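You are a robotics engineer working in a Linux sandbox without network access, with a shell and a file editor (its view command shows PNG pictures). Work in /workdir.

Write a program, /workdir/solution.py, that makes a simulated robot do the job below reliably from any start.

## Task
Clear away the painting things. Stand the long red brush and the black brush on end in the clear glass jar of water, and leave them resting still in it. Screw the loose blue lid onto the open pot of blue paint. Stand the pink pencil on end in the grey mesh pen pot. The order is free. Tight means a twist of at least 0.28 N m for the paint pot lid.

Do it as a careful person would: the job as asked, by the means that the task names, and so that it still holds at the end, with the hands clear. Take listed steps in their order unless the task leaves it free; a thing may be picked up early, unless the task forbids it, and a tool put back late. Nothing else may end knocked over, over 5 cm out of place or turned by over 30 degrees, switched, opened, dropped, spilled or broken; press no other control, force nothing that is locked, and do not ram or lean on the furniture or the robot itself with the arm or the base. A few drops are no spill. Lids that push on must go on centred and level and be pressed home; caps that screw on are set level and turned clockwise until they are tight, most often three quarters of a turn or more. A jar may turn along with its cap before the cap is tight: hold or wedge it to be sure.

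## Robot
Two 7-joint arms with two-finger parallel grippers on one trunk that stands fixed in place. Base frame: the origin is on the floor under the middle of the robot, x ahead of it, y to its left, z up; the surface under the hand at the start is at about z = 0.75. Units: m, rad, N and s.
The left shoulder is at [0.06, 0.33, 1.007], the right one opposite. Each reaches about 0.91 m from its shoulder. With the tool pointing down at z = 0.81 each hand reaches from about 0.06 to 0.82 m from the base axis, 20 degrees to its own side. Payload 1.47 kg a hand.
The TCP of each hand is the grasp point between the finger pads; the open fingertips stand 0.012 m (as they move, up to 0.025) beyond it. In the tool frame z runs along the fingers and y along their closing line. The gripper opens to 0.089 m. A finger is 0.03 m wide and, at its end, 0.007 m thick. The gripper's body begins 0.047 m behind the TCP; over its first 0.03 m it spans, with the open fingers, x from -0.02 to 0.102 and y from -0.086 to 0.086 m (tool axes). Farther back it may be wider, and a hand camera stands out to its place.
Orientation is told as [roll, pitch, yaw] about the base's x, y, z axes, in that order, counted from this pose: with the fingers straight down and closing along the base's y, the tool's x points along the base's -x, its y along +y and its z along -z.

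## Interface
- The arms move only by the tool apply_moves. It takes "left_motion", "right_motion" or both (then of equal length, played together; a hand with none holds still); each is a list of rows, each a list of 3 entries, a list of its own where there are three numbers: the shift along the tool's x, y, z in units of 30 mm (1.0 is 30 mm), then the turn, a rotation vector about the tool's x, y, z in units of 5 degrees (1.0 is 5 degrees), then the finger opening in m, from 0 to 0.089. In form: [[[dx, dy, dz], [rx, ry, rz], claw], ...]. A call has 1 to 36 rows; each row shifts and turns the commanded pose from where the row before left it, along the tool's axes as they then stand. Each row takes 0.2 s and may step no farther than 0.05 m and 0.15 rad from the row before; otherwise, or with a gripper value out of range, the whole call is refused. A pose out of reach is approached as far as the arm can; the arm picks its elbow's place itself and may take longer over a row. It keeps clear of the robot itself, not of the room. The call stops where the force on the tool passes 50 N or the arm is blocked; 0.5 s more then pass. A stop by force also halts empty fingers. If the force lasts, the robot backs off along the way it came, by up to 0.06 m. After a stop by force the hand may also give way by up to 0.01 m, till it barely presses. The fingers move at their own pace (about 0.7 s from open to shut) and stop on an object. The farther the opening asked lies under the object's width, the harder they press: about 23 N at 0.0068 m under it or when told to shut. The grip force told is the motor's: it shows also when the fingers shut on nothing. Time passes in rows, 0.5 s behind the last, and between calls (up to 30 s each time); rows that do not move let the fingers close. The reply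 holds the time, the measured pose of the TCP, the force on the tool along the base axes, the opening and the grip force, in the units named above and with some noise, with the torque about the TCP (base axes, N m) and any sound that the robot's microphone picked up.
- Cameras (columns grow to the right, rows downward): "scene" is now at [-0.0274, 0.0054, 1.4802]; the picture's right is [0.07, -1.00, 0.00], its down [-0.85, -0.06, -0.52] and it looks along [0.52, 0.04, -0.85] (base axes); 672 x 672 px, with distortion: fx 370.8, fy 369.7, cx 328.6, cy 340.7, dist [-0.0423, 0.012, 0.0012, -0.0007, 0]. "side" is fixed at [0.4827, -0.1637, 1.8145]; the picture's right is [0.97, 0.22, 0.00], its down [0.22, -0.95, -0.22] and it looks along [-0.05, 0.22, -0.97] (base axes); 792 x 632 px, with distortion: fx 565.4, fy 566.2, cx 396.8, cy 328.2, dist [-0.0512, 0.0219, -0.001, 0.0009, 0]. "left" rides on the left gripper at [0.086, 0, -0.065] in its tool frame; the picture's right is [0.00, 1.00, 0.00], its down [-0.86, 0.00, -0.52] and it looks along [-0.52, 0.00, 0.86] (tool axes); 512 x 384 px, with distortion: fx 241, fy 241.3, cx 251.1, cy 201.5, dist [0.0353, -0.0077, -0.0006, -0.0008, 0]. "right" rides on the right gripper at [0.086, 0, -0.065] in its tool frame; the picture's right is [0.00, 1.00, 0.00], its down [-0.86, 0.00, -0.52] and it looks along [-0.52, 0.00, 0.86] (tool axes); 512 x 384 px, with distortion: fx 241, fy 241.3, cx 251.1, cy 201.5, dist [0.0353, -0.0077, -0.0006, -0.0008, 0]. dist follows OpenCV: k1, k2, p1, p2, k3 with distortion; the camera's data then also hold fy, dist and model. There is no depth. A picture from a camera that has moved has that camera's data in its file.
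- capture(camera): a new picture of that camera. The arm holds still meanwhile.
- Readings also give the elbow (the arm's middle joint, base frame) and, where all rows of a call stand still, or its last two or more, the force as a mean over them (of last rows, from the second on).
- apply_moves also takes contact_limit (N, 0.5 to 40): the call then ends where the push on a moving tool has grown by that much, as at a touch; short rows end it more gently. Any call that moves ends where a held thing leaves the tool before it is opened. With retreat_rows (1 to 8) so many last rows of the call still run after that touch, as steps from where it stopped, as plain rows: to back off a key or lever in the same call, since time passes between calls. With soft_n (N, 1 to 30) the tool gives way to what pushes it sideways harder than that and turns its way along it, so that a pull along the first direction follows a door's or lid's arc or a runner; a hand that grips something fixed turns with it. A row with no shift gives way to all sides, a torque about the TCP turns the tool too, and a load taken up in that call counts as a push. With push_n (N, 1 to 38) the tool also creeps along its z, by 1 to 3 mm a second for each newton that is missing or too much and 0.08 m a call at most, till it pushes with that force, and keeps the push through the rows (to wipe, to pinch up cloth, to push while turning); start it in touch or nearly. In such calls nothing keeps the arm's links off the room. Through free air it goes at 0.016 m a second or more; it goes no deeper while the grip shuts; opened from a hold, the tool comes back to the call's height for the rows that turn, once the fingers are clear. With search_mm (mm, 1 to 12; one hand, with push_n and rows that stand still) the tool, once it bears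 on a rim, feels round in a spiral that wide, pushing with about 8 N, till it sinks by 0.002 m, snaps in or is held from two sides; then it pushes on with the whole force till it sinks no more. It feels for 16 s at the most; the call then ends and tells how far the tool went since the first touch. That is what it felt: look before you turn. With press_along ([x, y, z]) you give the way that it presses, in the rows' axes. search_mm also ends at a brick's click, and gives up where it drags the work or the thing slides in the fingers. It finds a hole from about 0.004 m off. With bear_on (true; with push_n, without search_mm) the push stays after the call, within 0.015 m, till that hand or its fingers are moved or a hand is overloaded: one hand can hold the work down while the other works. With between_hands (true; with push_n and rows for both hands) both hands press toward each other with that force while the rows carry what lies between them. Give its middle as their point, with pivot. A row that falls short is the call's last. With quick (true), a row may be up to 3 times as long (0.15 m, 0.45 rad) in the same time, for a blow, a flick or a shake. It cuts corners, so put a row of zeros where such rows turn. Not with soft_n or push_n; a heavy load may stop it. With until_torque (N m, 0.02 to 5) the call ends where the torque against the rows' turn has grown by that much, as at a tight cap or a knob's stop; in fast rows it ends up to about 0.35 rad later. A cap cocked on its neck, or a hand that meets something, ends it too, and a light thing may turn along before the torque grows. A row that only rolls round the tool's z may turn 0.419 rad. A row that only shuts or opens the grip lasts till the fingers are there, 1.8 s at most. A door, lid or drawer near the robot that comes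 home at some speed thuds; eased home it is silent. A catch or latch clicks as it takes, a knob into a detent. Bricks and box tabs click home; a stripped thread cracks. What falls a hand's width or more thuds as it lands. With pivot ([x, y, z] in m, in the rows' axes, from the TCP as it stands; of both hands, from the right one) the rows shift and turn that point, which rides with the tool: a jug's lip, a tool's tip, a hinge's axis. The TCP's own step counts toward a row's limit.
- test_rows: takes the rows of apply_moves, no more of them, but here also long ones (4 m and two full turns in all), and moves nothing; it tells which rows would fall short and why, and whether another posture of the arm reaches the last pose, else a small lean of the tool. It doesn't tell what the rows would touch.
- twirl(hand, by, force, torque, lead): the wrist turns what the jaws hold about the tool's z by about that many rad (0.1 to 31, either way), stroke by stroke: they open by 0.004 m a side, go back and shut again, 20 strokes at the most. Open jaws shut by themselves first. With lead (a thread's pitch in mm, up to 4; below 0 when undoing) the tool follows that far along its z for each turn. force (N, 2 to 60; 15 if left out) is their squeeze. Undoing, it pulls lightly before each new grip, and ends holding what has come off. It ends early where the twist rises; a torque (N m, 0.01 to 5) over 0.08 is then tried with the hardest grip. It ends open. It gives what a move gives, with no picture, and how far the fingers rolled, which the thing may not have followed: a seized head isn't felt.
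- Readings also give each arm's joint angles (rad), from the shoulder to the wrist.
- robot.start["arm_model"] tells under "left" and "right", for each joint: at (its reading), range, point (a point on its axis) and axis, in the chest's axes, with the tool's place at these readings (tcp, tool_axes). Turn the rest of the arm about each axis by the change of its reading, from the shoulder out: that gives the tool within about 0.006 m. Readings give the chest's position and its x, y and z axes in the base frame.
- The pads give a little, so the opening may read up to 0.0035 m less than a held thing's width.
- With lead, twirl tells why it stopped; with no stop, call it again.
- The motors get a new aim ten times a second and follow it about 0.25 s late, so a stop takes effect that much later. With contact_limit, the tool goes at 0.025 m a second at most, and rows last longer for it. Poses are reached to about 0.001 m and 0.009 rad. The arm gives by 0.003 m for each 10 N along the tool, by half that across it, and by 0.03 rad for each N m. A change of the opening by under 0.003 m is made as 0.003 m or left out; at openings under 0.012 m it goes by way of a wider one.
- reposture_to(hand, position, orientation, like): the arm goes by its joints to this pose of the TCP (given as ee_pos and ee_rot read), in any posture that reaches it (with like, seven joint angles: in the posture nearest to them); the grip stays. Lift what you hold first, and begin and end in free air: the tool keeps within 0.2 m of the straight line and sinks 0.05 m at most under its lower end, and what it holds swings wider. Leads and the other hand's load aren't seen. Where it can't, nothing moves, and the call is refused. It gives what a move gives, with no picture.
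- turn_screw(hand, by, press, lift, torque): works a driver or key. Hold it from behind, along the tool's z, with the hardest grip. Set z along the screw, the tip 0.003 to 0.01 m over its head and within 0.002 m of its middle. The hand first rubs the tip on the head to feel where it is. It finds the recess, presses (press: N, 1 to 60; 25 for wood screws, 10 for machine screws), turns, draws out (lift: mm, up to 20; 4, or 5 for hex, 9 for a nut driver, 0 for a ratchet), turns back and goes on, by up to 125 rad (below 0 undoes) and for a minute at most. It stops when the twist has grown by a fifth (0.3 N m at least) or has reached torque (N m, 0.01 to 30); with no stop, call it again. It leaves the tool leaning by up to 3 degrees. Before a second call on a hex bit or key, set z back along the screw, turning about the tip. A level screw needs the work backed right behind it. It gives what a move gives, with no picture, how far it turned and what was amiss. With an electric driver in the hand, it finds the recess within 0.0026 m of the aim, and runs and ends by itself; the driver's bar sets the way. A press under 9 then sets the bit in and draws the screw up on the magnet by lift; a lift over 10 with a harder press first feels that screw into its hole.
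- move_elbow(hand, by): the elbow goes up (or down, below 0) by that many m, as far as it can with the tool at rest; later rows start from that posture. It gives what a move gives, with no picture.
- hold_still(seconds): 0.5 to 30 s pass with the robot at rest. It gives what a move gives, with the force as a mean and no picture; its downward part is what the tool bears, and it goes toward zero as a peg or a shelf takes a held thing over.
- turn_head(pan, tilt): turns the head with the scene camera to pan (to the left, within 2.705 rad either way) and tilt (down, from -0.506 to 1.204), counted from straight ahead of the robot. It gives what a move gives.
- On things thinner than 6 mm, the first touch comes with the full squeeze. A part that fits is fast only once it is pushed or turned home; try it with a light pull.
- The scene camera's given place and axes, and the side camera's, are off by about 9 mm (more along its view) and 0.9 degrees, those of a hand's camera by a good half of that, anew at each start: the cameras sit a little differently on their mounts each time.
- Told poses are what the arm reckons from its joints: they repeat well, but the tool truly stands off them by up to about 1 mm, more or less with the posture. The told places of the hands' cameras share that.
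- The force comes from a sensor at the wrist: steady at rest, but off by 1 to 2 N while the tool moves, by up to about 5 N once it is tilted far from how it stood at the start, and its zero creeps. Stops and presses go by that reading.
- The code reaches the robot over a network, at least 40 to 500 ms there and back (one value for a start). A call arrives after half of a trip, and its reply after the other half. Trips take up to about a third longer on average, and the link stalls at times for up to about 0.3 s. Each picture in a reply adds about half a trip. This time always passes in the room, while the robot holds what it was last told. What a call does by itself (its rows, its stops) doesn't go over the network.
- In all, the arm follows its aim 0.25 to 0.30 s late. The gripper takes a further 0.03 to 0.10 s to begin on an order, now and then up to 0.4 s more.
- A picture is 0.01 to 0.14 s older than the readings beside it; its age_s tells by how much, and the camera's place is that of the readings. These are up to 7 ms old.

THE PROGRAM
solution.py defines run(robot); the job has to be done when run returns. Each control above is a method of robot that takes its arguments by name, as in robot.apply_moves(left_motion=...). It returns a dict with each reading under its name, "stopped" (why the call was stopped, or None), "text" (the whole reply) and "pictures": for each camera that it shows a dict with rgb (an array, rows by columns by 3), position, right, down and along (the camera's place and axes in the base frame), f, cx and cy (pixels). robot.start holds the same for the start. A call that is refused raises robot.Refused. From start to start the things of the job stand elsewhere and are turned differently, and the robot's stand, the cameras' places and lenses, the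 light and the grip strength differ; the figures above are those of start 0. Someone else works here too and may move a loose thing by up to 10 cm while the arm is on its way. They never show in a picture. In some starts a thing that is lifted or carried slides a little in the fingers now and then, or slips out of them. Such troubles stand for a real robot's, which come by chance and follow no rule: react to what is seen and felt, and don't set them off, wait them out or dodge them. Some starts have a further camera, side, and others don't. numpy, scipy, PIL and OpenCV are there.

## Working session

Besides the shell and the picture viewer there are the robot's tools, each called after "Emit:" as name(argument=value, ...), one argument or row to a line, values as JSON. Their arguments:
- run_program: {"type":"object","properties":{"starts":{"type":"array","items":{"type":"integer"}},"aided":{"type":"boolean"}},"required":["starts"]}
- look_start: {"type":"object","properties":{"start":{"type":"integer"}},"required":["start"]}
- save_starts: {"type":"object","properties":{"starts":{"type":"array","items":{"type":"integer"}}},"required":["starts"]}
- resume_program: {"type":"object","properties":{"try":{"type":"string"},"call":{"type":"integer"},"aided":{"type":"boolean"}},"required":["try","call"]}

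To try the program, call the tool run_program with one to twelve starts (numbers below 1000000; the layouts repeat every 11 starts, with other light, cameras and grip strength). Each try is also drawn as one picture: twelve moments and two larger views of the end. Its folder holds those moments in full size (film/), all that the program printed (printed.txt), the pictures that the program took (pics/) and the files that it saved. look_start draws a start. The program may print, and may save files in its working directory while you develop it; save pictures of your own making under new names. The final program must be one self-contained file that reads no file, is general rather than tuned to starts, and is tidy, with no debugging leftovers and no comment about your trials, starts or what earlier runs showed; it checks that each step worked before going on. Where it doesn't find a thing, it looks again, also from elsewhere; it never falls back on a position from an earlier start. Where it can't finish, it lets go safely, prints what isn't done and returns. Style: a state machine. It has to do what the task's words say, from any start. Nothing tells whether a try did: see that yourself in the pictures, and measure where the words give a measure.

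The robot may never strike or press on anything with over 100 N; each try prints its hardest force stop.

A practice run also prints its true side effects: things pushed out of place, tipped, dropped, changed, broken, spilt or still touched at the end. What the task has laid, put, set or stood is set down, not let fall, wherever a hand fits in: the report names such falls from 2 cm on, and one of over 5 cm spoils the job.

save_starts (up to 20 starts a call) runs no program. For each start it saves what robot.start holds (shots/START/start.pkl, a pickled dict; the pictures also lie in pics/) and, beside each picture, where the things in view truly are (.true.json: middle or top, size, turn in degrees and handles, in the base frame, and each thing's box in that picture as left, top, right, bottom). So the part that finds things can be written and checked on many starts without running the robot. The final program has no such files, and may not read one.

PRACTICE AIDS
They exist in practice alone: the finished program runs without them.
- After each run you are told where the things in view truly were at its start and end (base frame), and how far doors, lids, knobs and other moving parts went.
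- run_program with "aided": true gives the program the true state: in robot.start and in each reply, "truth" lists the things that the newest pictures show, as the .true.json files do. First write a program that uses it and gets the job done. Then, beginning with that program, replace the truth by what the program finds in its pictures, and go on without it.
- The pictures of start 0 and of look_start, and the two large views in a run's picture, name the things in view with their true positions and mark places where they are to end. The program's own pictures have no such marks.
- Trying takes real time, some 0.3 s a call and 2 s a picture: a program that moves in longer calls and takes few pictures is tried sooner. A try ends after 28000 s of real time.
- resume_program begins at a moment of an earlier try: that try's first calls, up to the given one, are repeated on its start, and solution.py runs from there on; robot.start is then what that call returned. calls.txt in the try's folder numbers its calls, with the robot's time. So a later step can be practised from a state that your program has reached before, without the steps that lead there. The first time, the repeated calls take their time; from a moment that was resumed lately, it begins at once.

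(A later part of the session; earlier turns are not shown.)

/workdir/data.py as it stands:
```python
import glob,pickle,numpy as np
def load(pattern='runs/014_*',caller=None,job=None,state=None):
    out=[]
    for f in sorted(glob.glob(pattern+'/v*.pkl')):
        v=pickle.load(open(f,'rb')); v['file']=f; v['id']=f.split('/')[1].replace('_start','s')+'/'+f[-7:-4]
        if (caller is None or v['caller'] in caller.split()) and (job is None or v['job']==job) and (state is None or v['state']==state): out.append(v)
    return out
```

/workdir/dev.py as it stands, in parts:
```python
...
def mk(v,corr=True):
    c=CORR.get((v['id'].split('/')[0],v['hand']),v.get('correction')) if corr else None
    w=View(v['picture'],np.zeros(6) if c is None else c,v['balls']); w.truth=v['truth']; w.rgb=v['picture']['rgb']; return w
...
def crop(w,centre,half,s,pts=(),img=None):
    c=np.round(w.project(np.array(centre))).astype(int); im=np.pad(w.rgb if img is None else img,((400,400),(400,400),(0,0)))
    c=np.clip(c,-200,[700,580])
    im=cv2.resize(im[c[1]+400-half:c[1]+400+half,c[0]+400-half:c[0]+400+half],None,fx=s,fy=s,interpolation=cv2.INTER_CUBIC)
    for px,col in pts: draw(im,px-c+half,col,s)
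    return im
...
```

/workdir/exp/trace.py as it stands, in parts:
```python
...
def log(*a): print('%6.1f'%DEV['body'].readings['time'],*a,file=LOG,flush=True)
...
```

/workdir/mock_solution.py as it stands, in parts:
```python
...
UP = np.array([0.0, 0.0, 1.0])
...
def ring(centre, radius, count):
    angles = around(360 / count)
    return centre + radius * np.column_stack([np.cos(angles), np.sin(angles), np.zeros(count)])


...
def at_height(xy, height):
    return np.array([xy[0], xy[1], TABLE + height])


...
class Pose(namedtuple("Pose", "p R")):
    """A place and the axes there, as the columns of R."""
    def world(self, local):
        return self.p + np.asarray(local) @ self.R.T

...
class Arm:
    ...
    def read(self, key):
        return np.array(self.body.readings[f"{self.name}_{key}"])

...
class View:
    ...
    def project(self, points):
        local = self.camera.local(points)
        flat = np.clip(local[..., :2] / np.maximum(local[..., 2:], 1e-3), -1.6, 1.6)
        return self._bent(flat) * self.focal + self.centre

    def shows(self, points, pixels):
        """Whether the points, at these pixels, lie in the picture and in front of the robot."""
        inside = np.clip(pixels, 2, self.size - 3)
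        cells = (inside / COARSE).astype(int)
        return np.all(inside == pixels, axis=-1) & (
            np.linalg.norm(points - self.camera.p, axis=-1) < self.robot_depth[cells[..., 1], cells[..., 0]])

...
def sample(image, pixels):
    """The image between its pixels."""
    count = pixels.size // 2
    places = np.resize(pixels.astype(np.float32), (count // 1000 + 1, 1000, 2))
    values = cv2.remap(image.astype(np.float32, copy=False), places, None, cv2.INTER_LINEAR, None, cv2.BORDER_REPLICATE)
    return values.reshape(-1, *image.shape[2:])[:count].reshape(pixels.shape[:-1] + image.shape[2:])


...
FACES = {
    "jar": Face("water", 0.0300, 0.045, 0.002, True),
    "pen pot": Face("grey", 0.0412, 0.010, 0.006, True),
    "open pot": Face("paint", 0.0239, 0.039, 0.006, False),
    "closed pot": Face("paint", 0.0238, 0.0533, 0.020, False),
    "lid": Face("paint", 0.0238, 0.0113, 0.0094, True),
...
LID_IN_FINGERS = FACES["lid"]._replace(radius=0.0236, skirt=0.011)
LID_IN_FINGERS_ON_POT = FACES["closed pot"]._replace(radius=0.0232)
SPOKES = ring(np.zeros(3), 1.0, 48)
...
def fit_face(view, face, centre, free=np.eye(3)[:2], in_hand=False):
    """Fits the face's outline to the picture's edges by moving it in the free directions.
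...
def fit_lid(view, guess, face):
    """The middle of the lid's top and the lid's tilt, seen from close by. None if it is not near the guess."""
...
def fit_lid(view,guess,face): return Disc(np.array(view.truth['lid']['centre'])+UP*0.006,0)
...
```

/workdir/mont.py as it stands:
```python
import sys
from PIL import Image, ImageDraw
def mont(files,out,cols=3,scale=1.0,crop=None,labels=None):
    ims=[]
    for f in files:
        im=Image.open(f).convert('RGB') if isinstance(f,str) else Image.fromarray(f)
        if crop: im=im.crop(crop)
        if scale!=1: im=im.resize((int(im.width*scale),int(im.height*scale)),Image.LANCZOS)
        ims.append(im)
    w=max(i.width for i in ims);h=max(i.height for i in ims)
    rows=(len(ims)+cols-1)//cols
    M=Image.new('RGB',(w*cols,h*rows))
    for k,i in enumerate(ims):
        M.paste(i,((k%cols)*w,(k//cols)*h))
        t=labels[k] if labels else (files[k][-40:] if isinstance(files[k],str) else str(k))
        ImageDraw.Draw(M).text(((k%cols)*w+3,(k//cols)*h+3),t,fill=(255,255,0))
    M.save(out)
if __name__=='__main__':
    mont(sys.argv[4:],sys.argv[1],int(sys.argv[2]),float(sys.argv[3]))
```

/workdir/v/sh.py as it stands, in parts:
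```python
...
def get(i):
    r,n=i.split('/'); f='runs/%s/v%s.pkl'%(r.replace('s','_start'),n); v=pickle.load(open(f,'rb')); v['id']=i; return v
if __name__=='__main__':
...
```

```bash
cd /workdir; cat dev.py | head -60; grep -v '  view' runs/018_start37/log.txt | awk '$1>70' | cut -c1-170 | head -30; python3 - <<'E'
import sys; sys.path.insert(0,'/workdir')
from dev import *
import pickle
ims=[];L=[]
for s,n in ((36,21),(36,52),(36,18),(35,23),(35,31),(35,29),(37,18),(37,17),(43,22)):
    d=pickle.load(open(f'runs/018_start{s}/v{n:03d}.pkl','rb')); ims.append(d['picture']['rgb']); L.append(f"{s}/{n} {d['caller']}")
mont(ims,'v/a.png',3,1.0,labels=L)
E
```

```text
import glob,pickle,os,sys,time
for f in sorted(glob.glob('/workdir/src/*.py')): exec(compile(open(f).read(),f,'exec'))
from data import load
from mont import mont
np.set_printoptions(precision=4, suppress=True, linewidth=160)
CORR=pickle.load(open('/workdir/corr.pkl','rb')) if os.path.exists('/workdir/corr.pkl') else {}
def mk(v,corr=True):
    c=CORR.get((v['id'].split('/')[0],v['hand']),v.get('correction')) if corr else None
    w=View(v['picture'],np.zeros(6) if c is None else c,v['balls']); w.truth=v['truth']; w.rgb=v['picture']['rgb']; return w
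def grey(a,lo,hi): return np.repeat((np.clip((a-lo)/(hi-lo),0,1)*255).astype(np.uint8)[...,None],3,2)
def draw(img,px,col=(0,255,0),s=1):
    for p in np.reshape(px,(-1,2)): cv2.circle(img,(int(round((p[0]+.5)*s-.5)),int(round((p[1]+.5)*s-.5))),1,col,-1)
def crop(w,centre,half,s,pts=(),img=None):
    c=np.round(w.project(np.array(centre))).astype(int); im=np.pad(w.rgb if img is None else img,((400,400),(400,400),(0,0)))
    c=np.clip(c,-200,[700,580])
    im=cv2.resize(im[c[1]+400-half:c[1]+400+half,c[0]+400-half:c[0]+400+half],None,fx=s,fy=s,interpolation=cv2.INTER_CUBIC)
    for px,col in pts: draw(im,px-c+half,col,s)
    return im
def true_lying(t,name):
    if t is None or t['foot_top_z'][1]>0.765: return None
    d=heading(rad(t['yaw']))*STICKS[name].length/2; c=at_height(t['centre'],STICKS[name].radius)
    return Stick(c+d,c-d)
np.set_printoptions(legacy='1.25')
  72.2    plan reach the lid left n 24 rank 0 cost 0.35 route 0.00 5.235987755982989
  72.2        refresh lid True lid [0.5 0.6]
  81.0        gripped lid 0.0467 lean 0 [0.  0.1 0.2]
  82.4 SEAT_LID lid call 49 cpu 10
  85.8    plan get the lid over the pot left n 30 rank 0 cost -2.58 route -3.49 3.490658503988659
  85.8        fit_lid z 139.4 tilt 0.8 from guess [-0.2  0.4  0.6] err [ 0.4 -0.2  0.4] lid-pot true [ 0. -1.]
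  85.8        refresh open pot True open pot [0.1 0.9]
  90.1 !! Setback('injected off12')
  90.1 RECOVER lid call 54 cpu 11
 102.1 CALIBRATE lid call 59 cpu 11
 102.1 SURVEY lid call 59 cpu 11
 117.7    scene jar [ 0.505 -0.052] pen pot [ 0.498 -0.213] open pot [0.68  0.029] lid [0.737 0.091] | pencil [ 0.725 -0.161] black brush [ 0.642 -0.31 ] red brush [0.594
 117.7 CHOOSE lid call 68 cpu 18
 117.7 TAKE_LID lid call 68 cpu 18
 117.7 SHIFT_POT lid call 68 cpu 19
 129.5    plan reach the open pot right n 10 rank 0 cost 1.22 route 0.38 [0.7854 0.3491]
 129.5        refresh open pot True open pot [0.8 2. ]
 140.0        gripped open pot 0.0508 lean 20 [ 0.1 -0.1  0.4]
 149.8        refresh open pot True open pot [ 0.1 -0.1]
 149.8 CHOOSE lid call 81 cpu 21
 149.8 TAKE_LID lid call 81 cpu 21
 149.8 SHIFT_POT lid call 81 cpu 21
 153.4    plan reach the open pot right n 10 rank 0 cost 1.09 route 0.38 [0.7854 0.3491]
 153.4        refresh open pot True open pot [-0.3 -0.3]
 164.2        gripped open pot 0.0508 lean 20 [-0.3 -0.2  1.8]
 173.3        refresh open pot True open pot [-0.6 -0.4]
 173.3 CHOOSE lid call 94 cpu 24
 173.3 TAKE_LID lid call 94 cpu 24
 173.3 SHIFT_POT lid call 94 cpu 24
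 176.7    plan reach the open pot right n 10 rank 0 cost 1.07 route 0.37 [0.7854 0.3491]
```

View /workdir/v/a.png

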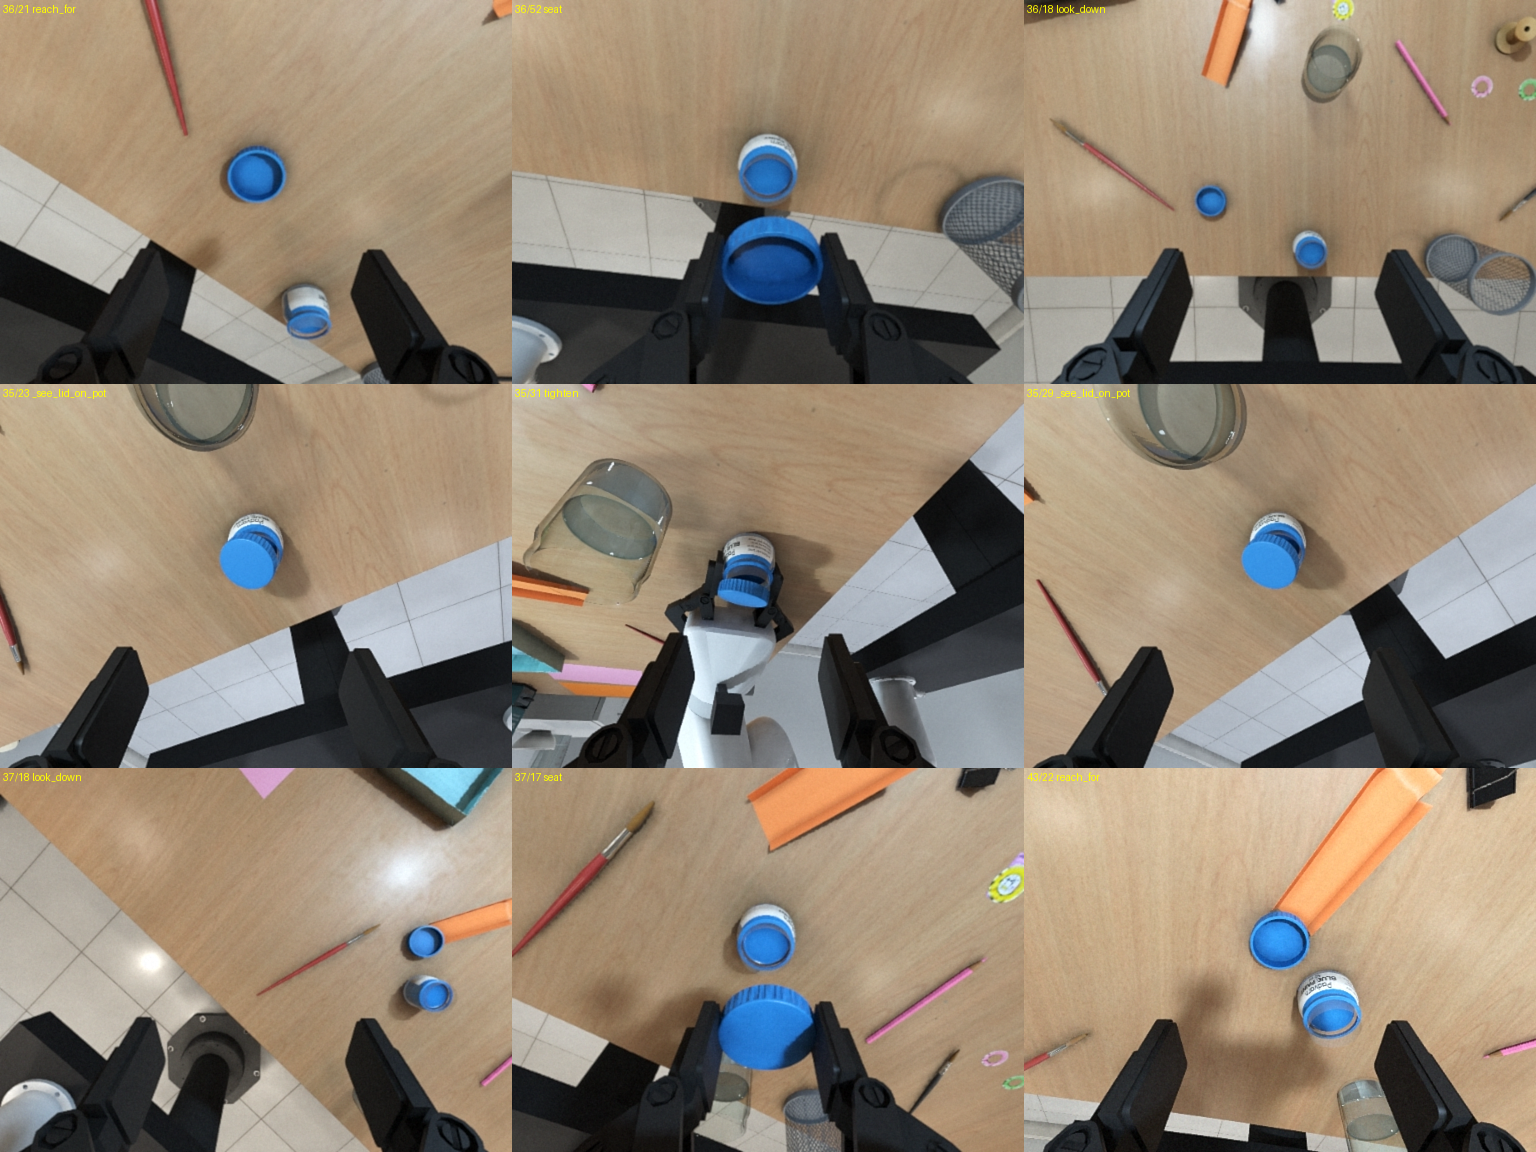

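```bash
cd /workdir
cat data.py; ls runs | sed 's/_start.*//' | uniq -c | tail -8; cat v/t_survey.py
cat > v/t_even.py <<'E'
import sys; sys.path.insert(0,'/workdir')
from dev import *
from multiprocessing import Pool
def feats(view,centre):
    rings = centre + np.linspace(0.013, 0.0205, 8)[:, None, None] * SPOKES
    px=view.project(rings)
    rgb=sample(cv2.GaussianBlur(view.rgb.astype(np.float32),(0,0),0.6),px)
    b=sample(view.tints['paint'].image,px)
    hue=(rgb[...,2]-rgb[...,0])/(rgb[...,2]+rgb[...,0]+16)
    r=lambda x,q: np.percentile(x.min(axis=0)/np.maximum(x.max(axis=0),0.05),q)
    return r(b,40), r(hue,40), r(hue,20), r(b,15), r(rgb[...,2],15), np.percentile(b,10)/np.percentile(b,80)
def one(v):
    out=[]
    l,p=v['truth'].get('lid'),v['truth'].get('pot')
    if not l and not p: return out
    w=mk(v)
    held=v['arms'][v['hand']]['load']
    for t,name in ((l,'lid'),(p,'open pot')):
        if not t: continue
        if name=='lid':
            if t['centre'][2]>0.76:
                if not(held and held[0]=='lid'): continue
                kind='held'
            else: kind='lid'
            kind+=' up' if t['tilt']>160 else '' if t['tilt']<5 else ' tilt'
            c=np.array(t['centre'])+0.0053*UP
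        else:
            name=kind='closed pot' if 'closed pot' in v['rounds'] else 'open pot'
            if v['state'] in('survey','start_thread','inspect_lid') and name=='closed pot' and l and l['tilt']>5: continue
            if held and v['caller']=='_is_seated': continue
            if l and 0.79<l['centre'][2]<0.81 and name=='open pot': continue
            if not l and name=='open pot': continue
            c=at_height(t['centre'],FACES[name].height)
        if not kind.startswith('held'):
            pts=ring(c,0.024,12)
            if not w.shows(pts,w.project(pts)).all(): continue
            f=fit_face(w,FACES[name],c)
            if f.score<0.48: out.append((kind+' nofit',v['id'],np.linalg.norm(w.camera.p-c),*[f.score]*6)); continue
            c=f.place
        out.append((kind,v['id'],np.linalg.norm(w.camera.p-c),*feats(w,c)))
    return out
V=load('018_*')+load('014_*')
with Pool(8) as P: R=sum(P.map(one,V,chunksize=8),[])
pickle.dump(R,open('v/even.pkl','wb'))
for k in sorted({r[0] for r in R}):
    for nm,sel in (('near',lambda d:d<0.27),('far',lambda d:d>=0.27)):
        A=np.array([r[3:] for r in R if r[0]==k and sel(r[2])])
        if len(A): print('%-16s %-4s %4d'%(k,nm,len(A)),' | '.join('%.2f %.2f %.2f %.2f'%tuple(np.percentile(A[:,i],[0,5,95,100])) for i in range(6)))
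E
nproc; time python3 v/t_even.py
```

```text
import glob,pickle,numpy as np
def load(pattern='runs/014_*',caller=None,job=None,state=None):
    out=[]
    for f in sorted(glob.glob(pattern+'/v*.pkl')):
        v=pickle.load(open(f,'rb')); v['file']=f; v['id']=f.split('/')[1].replace('_start','s')+'/'+f[-7:-4]
        if (caller is None or v['caller'] in caller.split()) and (job is None or v['job']==job) and (state is None or v['state']==state): out.append(v)
    return out
      1 011
      2 012
      1 013
     10 014
      2 015
     10 016
     11 017
     11 018
import sys; sys.path.insert(0,'/workdir')
from dev import *
import re
# usage: t_survey.py PATTERN [names] [maxsurveys]
def surveys(pattern,most=99):
    for d in sorted(glob.glob(pattern)):
        V={int(v['id'][-3:]):v for v in load(d,state='survey')}
        cur=[];n=0
        for l in open(d+'/log.txt'):
            if ' SURVEY ' in l: cur=[]
            m=re.search(r'view (\d+) ',l)
            if m and int(m[1]) in V: cur.append(V[int(m[1])])
            if '   scene ' in l and cur:
                n+=1
                if n<=most: yield cur
if __name__=='__main__':
    names=sys.argv[2].split(',') if len(sys.argv)>2 else list(STICKS)
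    for S in surveys(sys.argv[1],int(sys.argv[3]) if len(sys.argv)>3 else 99):
        W=[mk(v) for v in S[:4]]; T={}
        for w in W: T.update(w.truth)
        found={name: agreed(find_round(view, name) for view in W) for name in ROUNDS}
        rounds=read_rounds(W,S[0]["rounds"]); out=[]
        for name in names:
            ly=best(s for s in filter(None,(find_lying(w,name,None,0.2) for w in W)) if lies_free(s.place,rounds))
            st=STICKS[name].vessel in rounds and find_standing(W,name,rounds[STICKS[name].vessel],-9)
            t=T.get(name); up=t and t['centre'][2]>.8
            out.append('%s%s ly %.2f st %.2f%s'%(name[:3],'?' if not t else ' UP ' if up else ' dn ',ly.score if ly else 0,st.score if st else 0,' e%.0f'%(1e3*np.linalg.norm((st if up else ly).place.middle-t['centre'])) if t and (st if up else ly) else ''))
        print(S[0]['id'],' '.join('%s %.1f'%(n[:4],s.score) for n,s in found.items() if s),'|',' | '.join(out),flush=True)
2
real	0m0.494s
user	0m0.556s
sys	0m0.104s
```

```bash
cd /workdir; sed -i "s#load('018_\*')+load('014_\*')#load('runs/018_*')+load('runs/014_*')+load('runs/016_*')#; s/Pool(8)/Pool(2)/" v/t_even.py; time python3 v/t_even.py; df -h /workdir | tail -1; du -sh runs
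```

```text
closed pot       near  146 0.74 0.89 0.98 0.99 | 0.67 0.84 0.98 0.99 | 0.64 0.79 0.96 0.98 | 0.48 0.79 0.98 0.98 | 0.56 0.92 0.98 0.99 | 0.41 0.57 0.98 0.98
closed pot       far   323 0.58 0.73 0.96 0.97 | 0.56 0.72 0.95 0.96 | 0.44 0.60 0.93 0.96 | 0.17 0.58 0.94 0.95 | 0.51 0.83 0.97 0.99 | 0.44 0.71 0.97 0.98
closed pot nofit near    1 0.46 0.46 0.46 0.46 | 0.46 0.46 0.46 0.46 | 0.46 0.46 0.46 0.46 | 0.46 0.46 0.46 0.46 | 0.46 0.46 0.46 0.46 | 0.46 0.46 0.46 0.46
closed pot nofit far     2 0.00 0.00 0.00 0.00 | 0.00 0.00 0.00 0.00 | 0.00 0.00 0.00 0.00 | 0.00 0.00 0.00 0.00 | 0.00 0.00 0.00 0.00 | 0.00 0.00 0.00 0.00
held             near   70 0.64 0.72 0.94 0.97 | 0.75 0.88 0.98 0.98 | 0.67 0.74 0.96 0.97 | 0.29 0.30 0.86 0.89 | 0.34 0.36 0.85 0.88 | 0.21 0.24 0.85 0.88
held tilt        near    2 0.70 0.71 0.83 0.83 | 0.82 0.82 0.86 0.86 | 0.47 0.47 0.52 0.52 | 0.15 0.16 0.25 0.25 | 0.25 0.27 0.55 0.56 | 0.21 0.24 0.65 0.67
held up          near   68 0.33 0.37 0.88 0.89 | 0.83 0.84 0.93 0.94 | 0.67 0.71 0.86 0.88 | 0.26 0.27 0.44 0.48 | 0.26 0.27 0.44 0.47 | 0.18 0.25 0.39 0.45
lid              near  240 0.90 0.94 0.99 0.99 | 0.91 0.94 0.98 0.99 | 0.80 0.88 0.98 0.98 | 0.83 0.90 0.98 0.99 | 0.92 0.96 0.99 0.99 | 0.80 0.89 0.98 0.99
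lid              far   224 0.80 0.86 0.95 0.98 | 0.81 0.86 0.95 0.97 | 0.77 0.83 0.93 0.96 | 0.74 0.84 0.93 0.97 | 0.87 0.92 0.98 0.98 | 0.86 0.89 0.96 0.98
lid nofit        near   38 0.23 0.33 0.48 0.48 | 0.23 0.33 0.48 0.48 | 0.23 0.33 0.48 0.48 | 0.23 0.33 0.48 0.48 | 0.23 0.33 0.48 0.48 | 0.23 0.33 0.48 0.48
lid up           near   32 0.43 0.45 0.70 0.75 | 0.76 0.76 0.87 0.87 | 0.64 0.65 0.85 0.86 | 0.28 0.29 0.49 0.52 | 0.31 0.32 0.49 0.49 | 0.29 0.30 0.61 0.70
lid up           far    51 0.64 0.69 0.78 0.79 | 0.73 0.74 0.90 0.90 | 0.54 0.66 0.88 0.88 | 0.54 0.56 0.69 0.70 | 0.49 0.51 0.66 0.67 | 0.29 0.31 0.60 0.60
open pot         near  128 -0.16 0.01 0.41 0.47 | -0.17 0.01 0.53 0.59 | -0.42 -0.09 0.44 0.48 | -0.55 -0.12 0.31 0.32 | 0.32 0.37 0.59 0.70 | -0.32 0.02 0.42 0.44
open pot         far   224 0.05 0.25 0.65 0.70 | 0.05 0.24 0.68 0.73 | -0.22 0.11 0.60 0.64 | -0.34 0.07 0.55 0.61 | 0.28 0.48 0.77 0.78 | -0.06 0.17 0.61 0.66
open pot nofit   near    5 0.00 0.00 0.33 0.37 | 0.00 0.00 0.33 0.37 | 0.00 0.00 0.33 0.37 | 0.00 0.00 0.33 0.37 | 0.00 0.00 0.33 0.37 | 0.00 0.00 0.33 0.37
open pot nofit   far    15 0.00 0.00 0.44 0.44 | 0.00 0.00 0.44 0.44 | 0.00 0.00 0.44 0.44 | 0.00 0.00 0.44 0.44 | 0.00 0.00 0.44 0.44 | 0.00 0.00 0.44 0.44
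/dev/vda        252G  4.0G   78G   5% /
2.5G	runs
real	0m34.049s
user	0m46.700s
sys	0m15.584s
```

```bash
cd /workdir; python3 - <<'E'
import sys; sys.path.insert(0,'/workdir')
from dev import *
R=pickle.load(open('v/even.pkl','rb'))
def get(i):
    a,b=i.split('/'); return pickle.load(open('runs/%s/v%s.pkl'%(a.replace('s','_start'),b),'rb'))|{'id':i}
ims=[];L=[]
def add(rs):
    seen=set()
    for r in rs:
        if r[1][:6] in seen: continue
        seen.add(r[1][:6]); v=get(r[1]); w=mk(v); t=v['truth'].get('lid' if 'pot' not in r[0] else 'pot')
        ims.append(crop(w,np.array(t['centre'])+(0.02*UP if 'pot' in r[0] else 0),64 if 'held' in r[0] else 42,2 if 'held' in r[0] else 3)[:252,:252]); L.append('%s %.2f %.2f'%(r[1],r[6],r[8]))
        if len(seen)==6: break
add(sorted([r for r in R if r[0]=='held'],key=lambda r:r[8]))
add(sorted([r for r in R if r[0]=='held up' or r[0]=='held tilt'],key=lambda r:-r[8]))
add(sorted([r for r in R if r[0]=='closed pot' and r[2]<.27],key=lambda r:r[8]))
add(sorted([r for r in R if r[0]=='lid nofit'],key=lambda r:r[8]))
mont(ims,'v/a.png',6,1.0,labels=L)
E
```

```text
(no output)
```

View /workdir/v/a.png

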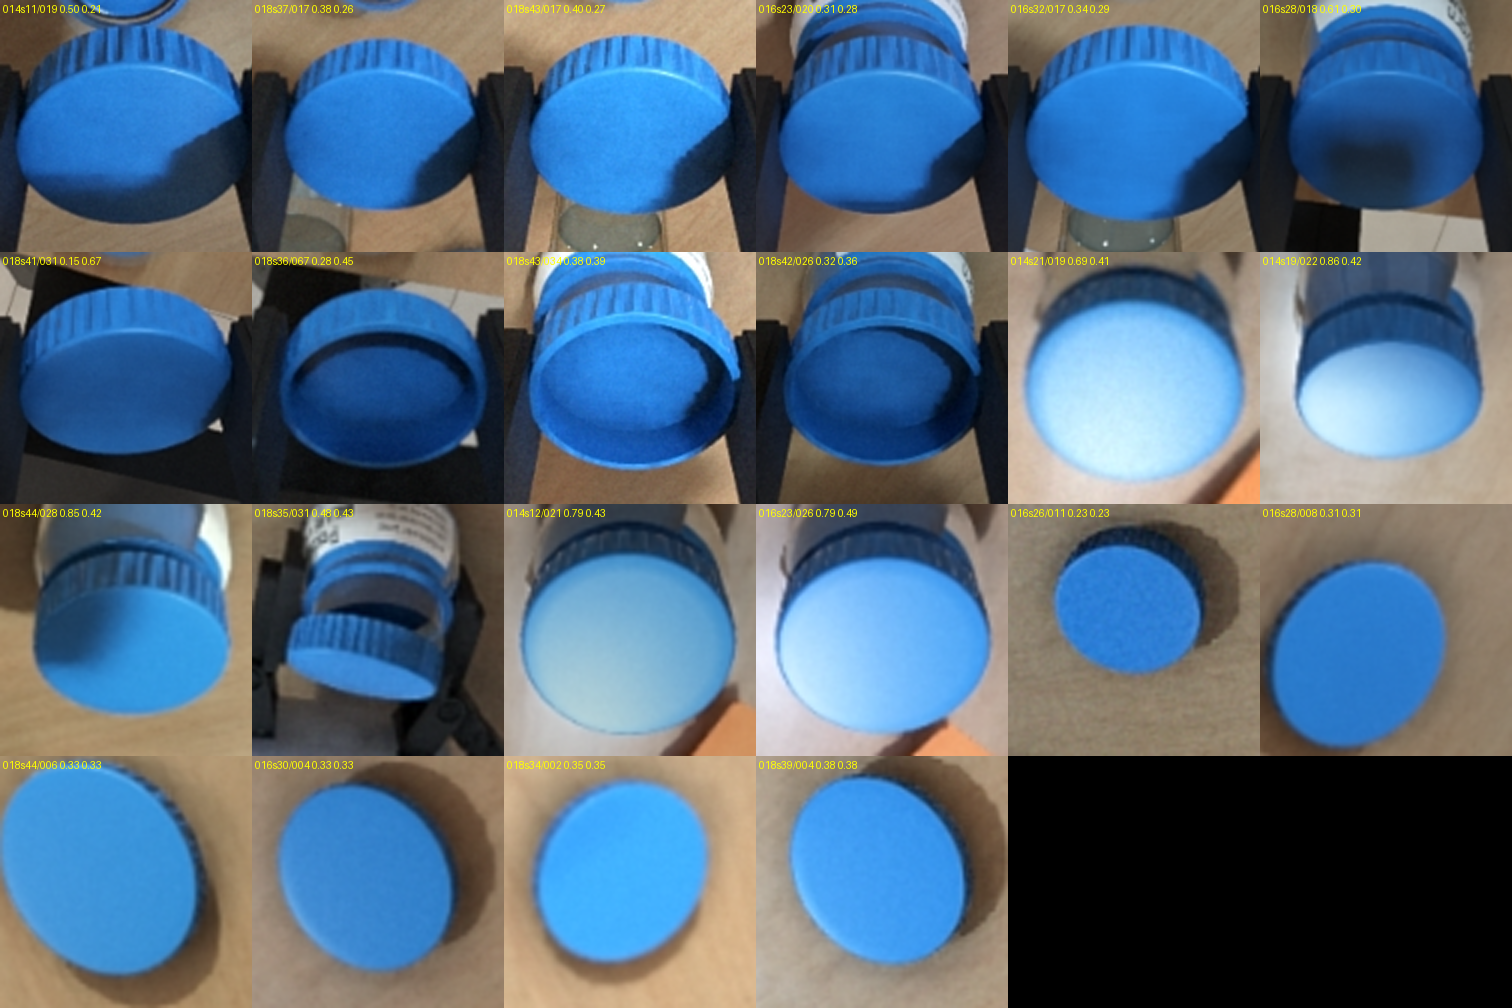

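```bash
cd /workdir; python3 - <<'E'
s=open('v/t_even.py').read()
a=s.index('def feats'); b=s.index('def one')
s=s[:a]+'''def feats(view,centre):
    light=view.shades[...,0]*0.3
    def R(radii): return sample(light,view.project(centre+np.array(radii)[:,None,None]*SPOKES))
    rim=R([0.0215,0.022,0.0225]); inner=R(np.linspace(0.016,0.0205,6))
    d=rim.max(axis=0)-inner.min(axis=0)
    d2=rim.mean(axis=0)-inner.min(axis=0)
    px=view.project(centre+np.linspace(0.0215,0.016,8)[:,None,None]*SPOKES)
    g=np.log(sample(cv2.GaussianBlur(view.rgb.astype(np.float32),(0,0),0.6),px)[...,1]+8)
    e=g[0]-g.min(axis=0)
    return np.percentile(d,30),np.percentile(d,50),np.percentile(d2,30),np.percentile(d2,50),np.percentile(e,30),np.percentile(e,50)
'''+s[b:]
s=s.replace("        out.append((kind,v['id']","""        else:
            a=v['arms'][v['hand']]; dd=fit_lid(w,Pose(a['p'],a['R']).world(held[1]),LID_IN_FINGERS_ON_POT if v['caller']=='_is_seated' else LID_IN_FINGERS)
            if dd is None: continue
            c=dd.centre
        if v['state']=='calibrate' or kind=='open pot': continue
        out.append((kind,v['id']""")
open('v/t_hollow.py','w').write(s)
E
time python3 v/t_hollow.py | grep -v nofit
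```

```text
closed pot       near  146 -0.06 -0.04 0.05 0.08 | -0.06 -0.03 0.10 0.13 | -0.11 -0.08 0.04 0.06 | -0.09 -0.05 0.08 0.10 | 0.00 0.00 0.00 0.03 | 0.00 0.00 0.01 0.04
closed pot       far   323 -0.11 -0.07 0.04 0.24 | -0.08 -0.04 0.11 0.41 | -0.21 -0.15 0.03 0.23 | -0.16 -0.07 0.08 0.38 | 0.00 0.00 0.00 0.13 | 0.00 0.00 0.00 0.29
held             near   70 -0.10 -0.05 0.02 0.05 | -0.04 -0.02 0.12 0.15 | -0.27 -0.19 0.00 0.03 | -0.15 -0.10 0.08 0.13 | 0.00 0.00 0.01 0.04 | 0.00 0.00 0.08 0.10
held up          near   68 -0.03 -0.01 0.76 0.79 | 0.23 0.27 0.97 1.00 | -0.04 -0.03 0.58 0.63 | 0.18 0.22 0.74 0.86 | 0.00 0.00 0.43 0.54 | 0.15 0.19 0.50 0.67
lid              near   32 -0.01 0.00 0.04 0.04 | -0.00 0.01 0.05 0.05 | -0.04 -0.02 0.03 0.03 | -0.01 0.01 0.04 0.04 | 0.00 0.00 0.00 0.01 | 0.00 0.00 0.01 0.01
lid              far    97 -0.06 -0.05 0.03 0.03 | -0.03 -0.03 0.05 0.05 | -0.13 -0.10 0.01 0.02 | -0.06 -0.05 0.04 0.05 | 0.00 0.00 0.00 0.00 | 0.00 0.00 0.00 0.00
lid up           near   32 0.35 0.36 0.63 0.67 | 0.65 0.66 0.87 0.94 | 0.24 0.24 0.51 0.55 | 0.47 0.54 0.74 0.76 | 0.15 0.16 0.33 0.34 | 0.27 0.33 0.48 0.50
lid up           far    51 0.03 0.06 0.30 0.31 | 0.32 0.36 0.65 0.85 | 0.02 0.04 0.26 0.27 | 0.25 0.31 0.56 0.75 | 0.01 0.03 0.14 0.15 | 0.16 0.17 0.40 0.51
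real	0m33.359s
user	0m51.044s
sys	0m13.297s
```

```bash
cd /workdir; for s in 34 41 40; do echo "=== $s"; awk '/injected/{f=1} f' runs/018_start$s/log.txt | grep -v '  view' | cut -c1-170 | head -48; done; grep -h 'gripped.*pot' runs/018_start{38,39,44}/log.txt; python3 - <<'E'
import pickle,glob
for s in (34,41,40):
    print('==',s); last=None
    for f in sorted(glob.glob(f'runs/018_start{s}/v*.pkl')):
        d=pickle.load(open(f,'rb')); t=d['truth'].get('lid')
        k=None if t is None else tuple(round(x,3) for x in t['centre'])
        if k!=last and k: print(f[-8:],d['state'],d['caller'],t['centre'],t['yaw'],t['tilt'],d['truth'].get('pot',{}).get('centre'))
        last=k or last
E
```

```text
=== 34
  86.9 !! Setback('injected drop0')
  86.9 RECOVER lid call 54 cpu 11
  96.9 CALIBRATE lid call 59 cpu 11
  96.9 SURVEY lid call 59 cpu 11
 111.0    scene jar [ 0.496 -0.03 ] pen pot [ 0.567 -0.221] closed pot [0.645 0.087] | pencil [ 0.698 -0.034] black brush [ 0.505 -0.432] red brush [0.588 0.297]
 111.0 CHOOSE lid call 68 cpu 17
 111.0 INSPECT_LID lid call 68 cpu 17
 122.0    plan reach the closed pot left n 24 rank 0 cost 0.47 route 0.00 0.5235987755982988
 122.0        refresh closed pot True closed pot [-5.9 -3.5]
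 122.0        fit_lid z 57.8 tilt 3.5 from guess [2.4 1.1 3.8] err [-2.5 -0.4 -1.2] lid-pot true [2. 0.]
 122.0 TIGHTEN lid call 73 cpu 18
 140.3        refresh closed pot True closed pot [-0.5  8.2]
 148.1        refresh closed pot True closed pot [-0.7 -2.6]
 223.2    stopped apply_moves 145 stopped in row 1 (left hand): the held thing left the tool; the commanded pose is now the measured one
 243.3        twist 49 turner [0.09 0.11 0.09 0.13 0.05 0.01 0.01 0.04 0.05 0.08 0.12 0.1 ] holder [-0.17 -0.19 -0.19 -0.18 -0.09 -0.06  0.01 -0.03 -0.02 -0.09 -0.1  -0.1
 243.3 !! Setback("the right arm was stopped: stopped in row 2 (right hand): the force on the tool changed by as much as was asked; the commanded pose now lies on the row
 243.3 RECOVER lid call 158 cpu 20
 266.8 CALIBRATE lid call 164 cpu 20
 266.8 SURVEY lid call 164 cpu 20
 281.4    scene jar [ 0.496 -0.03 ] pen pot [ 0.567 -0.221] closed pot [0.639 0.057] | pencil [ 0.697 -0.035] black brush [ 0.505 -0.432] red brush [0.587 0.29 ]
 281.4 CHOOSE lid call 174 cpu 27
 281.4 INSPECT_LID lid call 174 cpu 27
 292.8    plan reach the closed pot left n 24 rank 0 cost 0.51 route 0.00 3.9269908169872414
 292.8        refresh closed pot True closed pot [0.1 0.3]
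 292.8        fit_lid z 53.7 tilt 0.3 from guess [ 0.1  0.  -0.3] err [-1.3 -0.6 -0.3] lid-pot true [0. 0.]
 292.8 TIGHTEN lid call 179 cpu 27
 307.7        refresh closed pot True closed pot [1.6 0.1]
 315.5        refresh closed pot True closed pot [0.5 1.4]
 340.8        twist 14 turner [0.04 0.06 0.04 0.03 0.05 0.   0.14 0.29 0.27 0.36 0.42 0.46] holder [-0.09 -0.11 -0.09 -0.1  -0.1  -0.05 -0.2  -0.3  -0.34 -0.37 -0.52 -0.5
 350.2        fit_lid z 52.7 tilt 0.6 from guess [ 0.1 -0.7 -1.3] err [ 0.8  0.2 -1.3] lid-pot true [0. 0.]
 350.2 CHOOSE lid call 217 cpu 29
 350.2 SURVEY lid call 217 cpu 29
 365.8    scene jar [ 0.496 -0.029] pen pot [ 0.566 -0.221] closed pot [0.639 0.057] | pencil [ 0.698 -0.034] black brush [ 0.502 -0.431] red brush [0.588 0.294]
 365.8 CHOOSE lid call 227 cpu 36
 365.8 FINISH lid call 227 cpu 36
 365.8 RECOVER lid call 227 cpu 36
 383.0 END cpu 36
=== 41
  90.3 !! Setback('injected off3')
  90.3 RECOVER lid call 54 cpu 11
 102.7 CALIBRATE lid call 59 cpu 11
 102.7 SURVEY lid call 59 cpu 11
 116.2    scene jar [0.55  0.021] pen pot [ 0.459 -0.271] closed pot [0.39  0.093] | pencil [ 0.607 -0.086] black brush [ 0.372 -0.054] red brush [0.517 0.376]
 116.2 CHOOSE lid call 68 cpu 17
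 116.2 INSPECT_LID lid call 68 cpu 17
 127.3    plan reach the closed pot left n 24 rank 0 cost 0.19 route 0.00 0.5235987755982988
 127.3        refresh closed pot True closed pot [-1.   1.8]
 127.3        fit_lid z 56.6 tilt 5.0 from guess [1.4 1.  2.6] err [-1.7 -0.2 -2.4] lid-pot true [0. 3.]
 127.3 TIGHTEN lid call 73 cpu 18
 146.2        refresh closed pot False closed pot [0. 0.]
 146.2 !! Setback('the closed pot is not where it was')
 146.2 RECOVER lid call 81 cpu 20
 159.8 CALIBRATE lid call 87 cpu 20
 159.8 SURVEY lid call 87 cpu 20
 177.2    scene jar [0.549 0.021] pen pot [ 0.459 -0.271] closed pot [0.389 0.097] | pencil [ 0.607 -0.089] black brush [ 0.372 -0.053] red brush [0.517 0.375]
 177.2 CHOOSE lid call 97 cpu 25
 177.2 INSPECT_LID lid call 97 cpu 25
 187.4    plan reach the closed pot left n 23 rank 0 cost 0.20 route 0.00 4.1887902047863905
 187.4        refresh closed pot True closed pot [4.7 2.1]
 187.4        fit_lid z 59.1 tilt 5.9 from guess [-1.6 -2.6  5.1] err [-0.4  0.   0.1] lid-pot true [0. 3.]
 196.7        gripped lid 0.048 lean 0 [0.  0.  0.4]
 198.1 SEAT_LID lid call 107 cpu 26
 202.3    plan get the lid over the pot left n 33 rank 0 cost -3.27 route -3.49 3.490658503988659
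 202.3        fit_lid none
 202.3 !! Setback('the lid is no longer in the hand')
 202.3 RECOVER lid call 110 cpu 27
 211.8    plan lay the lid down left n 48 rank 0 cost 1.19 route 1.00 
 211.8        refresh None False
 223.8 CALIBRATE lid call 120 cpu 27
 223.8 SURVEY lid call 120 cpu 27
 236.0    scene jar [0.55  0.021] pen pot [ 0.459 -0.271] open pot [0.392 0.094] lid [0.501 0.183] | pencil [ 0.607 -0.089] black brush [ 0.372 -0.054] red brush [0.519 0
 236.0 CHOOSE lid call 129 cpu 34
 236.0 TAKE_LID lid call 129 cpu 34
 248.5    plan reach the lid left n 24 rank 0 cost 0.23 route 0.00 0.7853981633974483
 248.5        refresh lid True lid [-1.  -0.5]
 257.6        gripped lid 0.0467 lean 0 [ 0.3 -0.1  0.2]
 259.1 SEAT_LID lid call 138 cpu 36
 261.2    plan get the lid over the pot left n 29 rank 0 cost -3.33 route -3.49 3.490658503988659
 261.2        fit_lid z 139.6 tilt 1.9 from guess [-0.2  0.4  0.7] err [-0.2  1.1  0.6] lid-pot true [0. 0.]
 261.2        refresh open pot True open pot [-0.1  0.7]
 276.0        touch sank 9.8 calls 5 F [-0.9  0.3  5. ] at [-8. 18.]
 276.0        fit_lid z 56.7 tilt 0.7 from guess [-0.9 -0.9 -0.9] err [-1.7  0.4 -0.3] lid-pot true [1. 0.]
 276.0 START_THREAD lid call 151 cpu 37
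 289.6        fit_lid z 53.5 tilt 0.2 from guess [ 1.4  1.5 -0.5] err [ 0.6  1.2 -0.5] lid-pot true [0. 0.]
 289.6 TIGHTEN lid call 157 cpu 37
 302.7        refresh closed pot True closed pot [-0.2  0.1]
=== 40
  75.8 !! Setback('injected drop0')
  75.8 RECOVER lid call 55 cpu 10
  84.6 CALIBRATE lid call 60 cpu 10
  84.6 SURVEY lid call 60 cpu 10
  95.9    scene jar [0.542 0.111] pen pot [ 0.421 -0.175] closed pot [0.374 0.038] | pencil [ 0.599 -0.134] black brush [ 0.349 -0.349] red brush [0.59  0.324]
  95.9 CHOOSE lid call 69 cpu 17
  95.9 INSPECT_LID lid call 69 cpu 17
 107.6    plan reach the closed pot left n 23 rank 0 cost 0.16 route 0.00 0.2617993877991494
 107.6        refresh closed pot True closed pot [-0.7  3.1]
 107.6        fit_lid z 55.1 tilt 1.1 from guess [0.6 0.1 1.1] err [-1.   0.4 -0.9] lid-pot true [0. 0.]
 107.6 TIGHTEN lid call 74 cpu 18
 122.0        refresh closed pot True closed pot [1.9 3.8]
 128.7        refresh closed pot True closed pot [-0.5  0.9]
 219.6        twist 57 turner [0.04 0.06 0.05 0.03 0.   0.05 0.13 0.25 0.28 0.34 0.39 0.46] holder [-0.02 -0.04 -0.08 -0.07  0.02 -0.03 -0.14 -0.25 -0.31 -0.35 -0.39 -0.4
 226.7        fit_lid z 52.6 tilt 0.2 from guess [ 1.1 -4.2 -1.4] err [ 0.8  0.7 -1.4] lid-pot true [0. 0.]
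 226.7 CHOOSE lid call 173 cpu 19
 226.7 SURVEY lid call 173 cpu 19
 240.8    scene jar [0.542 0.111] pen pot [ 0.421 -0.175] closed pot [0.374 0.041] | pencil [ 0.599 -0.135] black brush [ 0.349 -0.349] red brush [0.59  0.326]
 240.8 CHOOSE lid call 183 cpu 25
 240.8 FINISH lid call 183 cpu 25
 240.8 RECOVER lid call 183 cpu 25
 256.1 END cpu 25
  66.7        gripped open pot 0.0507 lean 0 [-0.6 -0.2  1.6]
 202.4        gripped closed pot 0.0504 lean 0 [-0.3  0.2  1.9]
 108.5        gripped closed pot 0.05 lean 0 [-0.3 -0.7  3.1]
 195.2        gripped closed pot 0.0503 lean 0 [-0.4 -0.6  2.2]
  81.6        gripped open pot 0.05 lean 20 [ 0.6 -1.1  0.4]
 105.2        gripped open pot 0.05 lean 20 [ 0.2 -0.8  0.5]
 237.8        gripped closed pot 0.0508 lean 0 [0.5 0.1 1.6]
== 34
v000.pkl calibrate look_down [0.5, 0.15, 0.756] -90.0 0 [0.642, 0.085, 0.775]
v017.pkl seat_lid seat [0.642, 0.085, 0.883] -29.0 1 [0.642, 0.085, 0.775]
v018.pkl survey look_down [0.644, 0.085, 0.803] -25.0 9 [0.642, 0.085, 0.775]
v025.pkl tighten tighten [0.64, 0.084, 0.801] -24.0 0 [0.64, 0.084, 0.775]
v026.pkl survey look_down [0.64, 0.058, 0.798] 103.0 0 [0.64, 0.058, 0.775]
v033.pkl tighten tighten [0.641, 0.058, 0.798] 104.0 0 [0.641, 0.058, 0.775]
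v034.pkl tighten _see_lid_on_pot [0.64, 0.058, 0.798] 48.0 0 [0.64, 0.058, 0.775]
== 41
v000.pkl calibrate look_down [0.45, 0.2, 0.756] -90.0 0 [0.392, 0.093, 0.775]
v017.pkl seat_lid seat [0.394, 0.092, 0.883] -25.0 0 [0.392, 0.093, 0.775]
v018.pkl survey look_down [0.392, 0.096, 0.803] -27.0 9 [0.392, 0.093, 0.775]
v031.pkl seat_lid seat [0.393, 0.098, 0.883] 114.0 9 [0.392, 0.093, 0.775]
v032.pkl recover lay_down [0.501, 0.18, 0.881] 124.0 9 [0.392, 0.093, 0.775]
v033.pkl survey look_down [0.501, 0.181, 0.756] 123.0 0 [0.392, 0.093, 0.775]
v038.pkl seat_lid seat [0.392, 0.093, 0.883] 108.0 0 [0.392, 0.093, 0.775]
v039.pkl seat_lid _is_seated [0.392, 0.094, 0.801] 108.0 0 [0.391, 0.094, 0.775]
v040.pkl start_thread _see_lid_on_pot [0.392, 0.092, 0.798] -92.0 0 [0.392, 0.092, 0.775]
v042.pkl tighten tighten [0.393, 0.091, 0.798] -91.0 0 [0.393, 0.091, 0.775]
v043.pkl tighten _see_lid_on_pot [0.393, 0.09, 0.798] -171.0 0 [0.393, 0.09, 0.775]
== 40
v000.pkl calibrate look_down [0.45, 0.15, 0.756] -90.0 0 [0.375, 0.041, 0.775]
v017.pkl seat_lid seat [0.377, 0.04, 0.883] -5.0 0 [0.375, 0.041, 0.775]
v018.pkl survey look_down [0.375, 0.041, 0.8] -5.0 0 [0.375, 0.041, 0.775]
v025.pkl tighten tighten [0.375, 0.041, 0.801] -6.0 0 [0.375, 0.041, 0.775]
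v026.pkl tighten _see_lid_on_pot [0.375, 0.041, 0.798] 92.0 0 [0.375, 0.041, 0.775]
```

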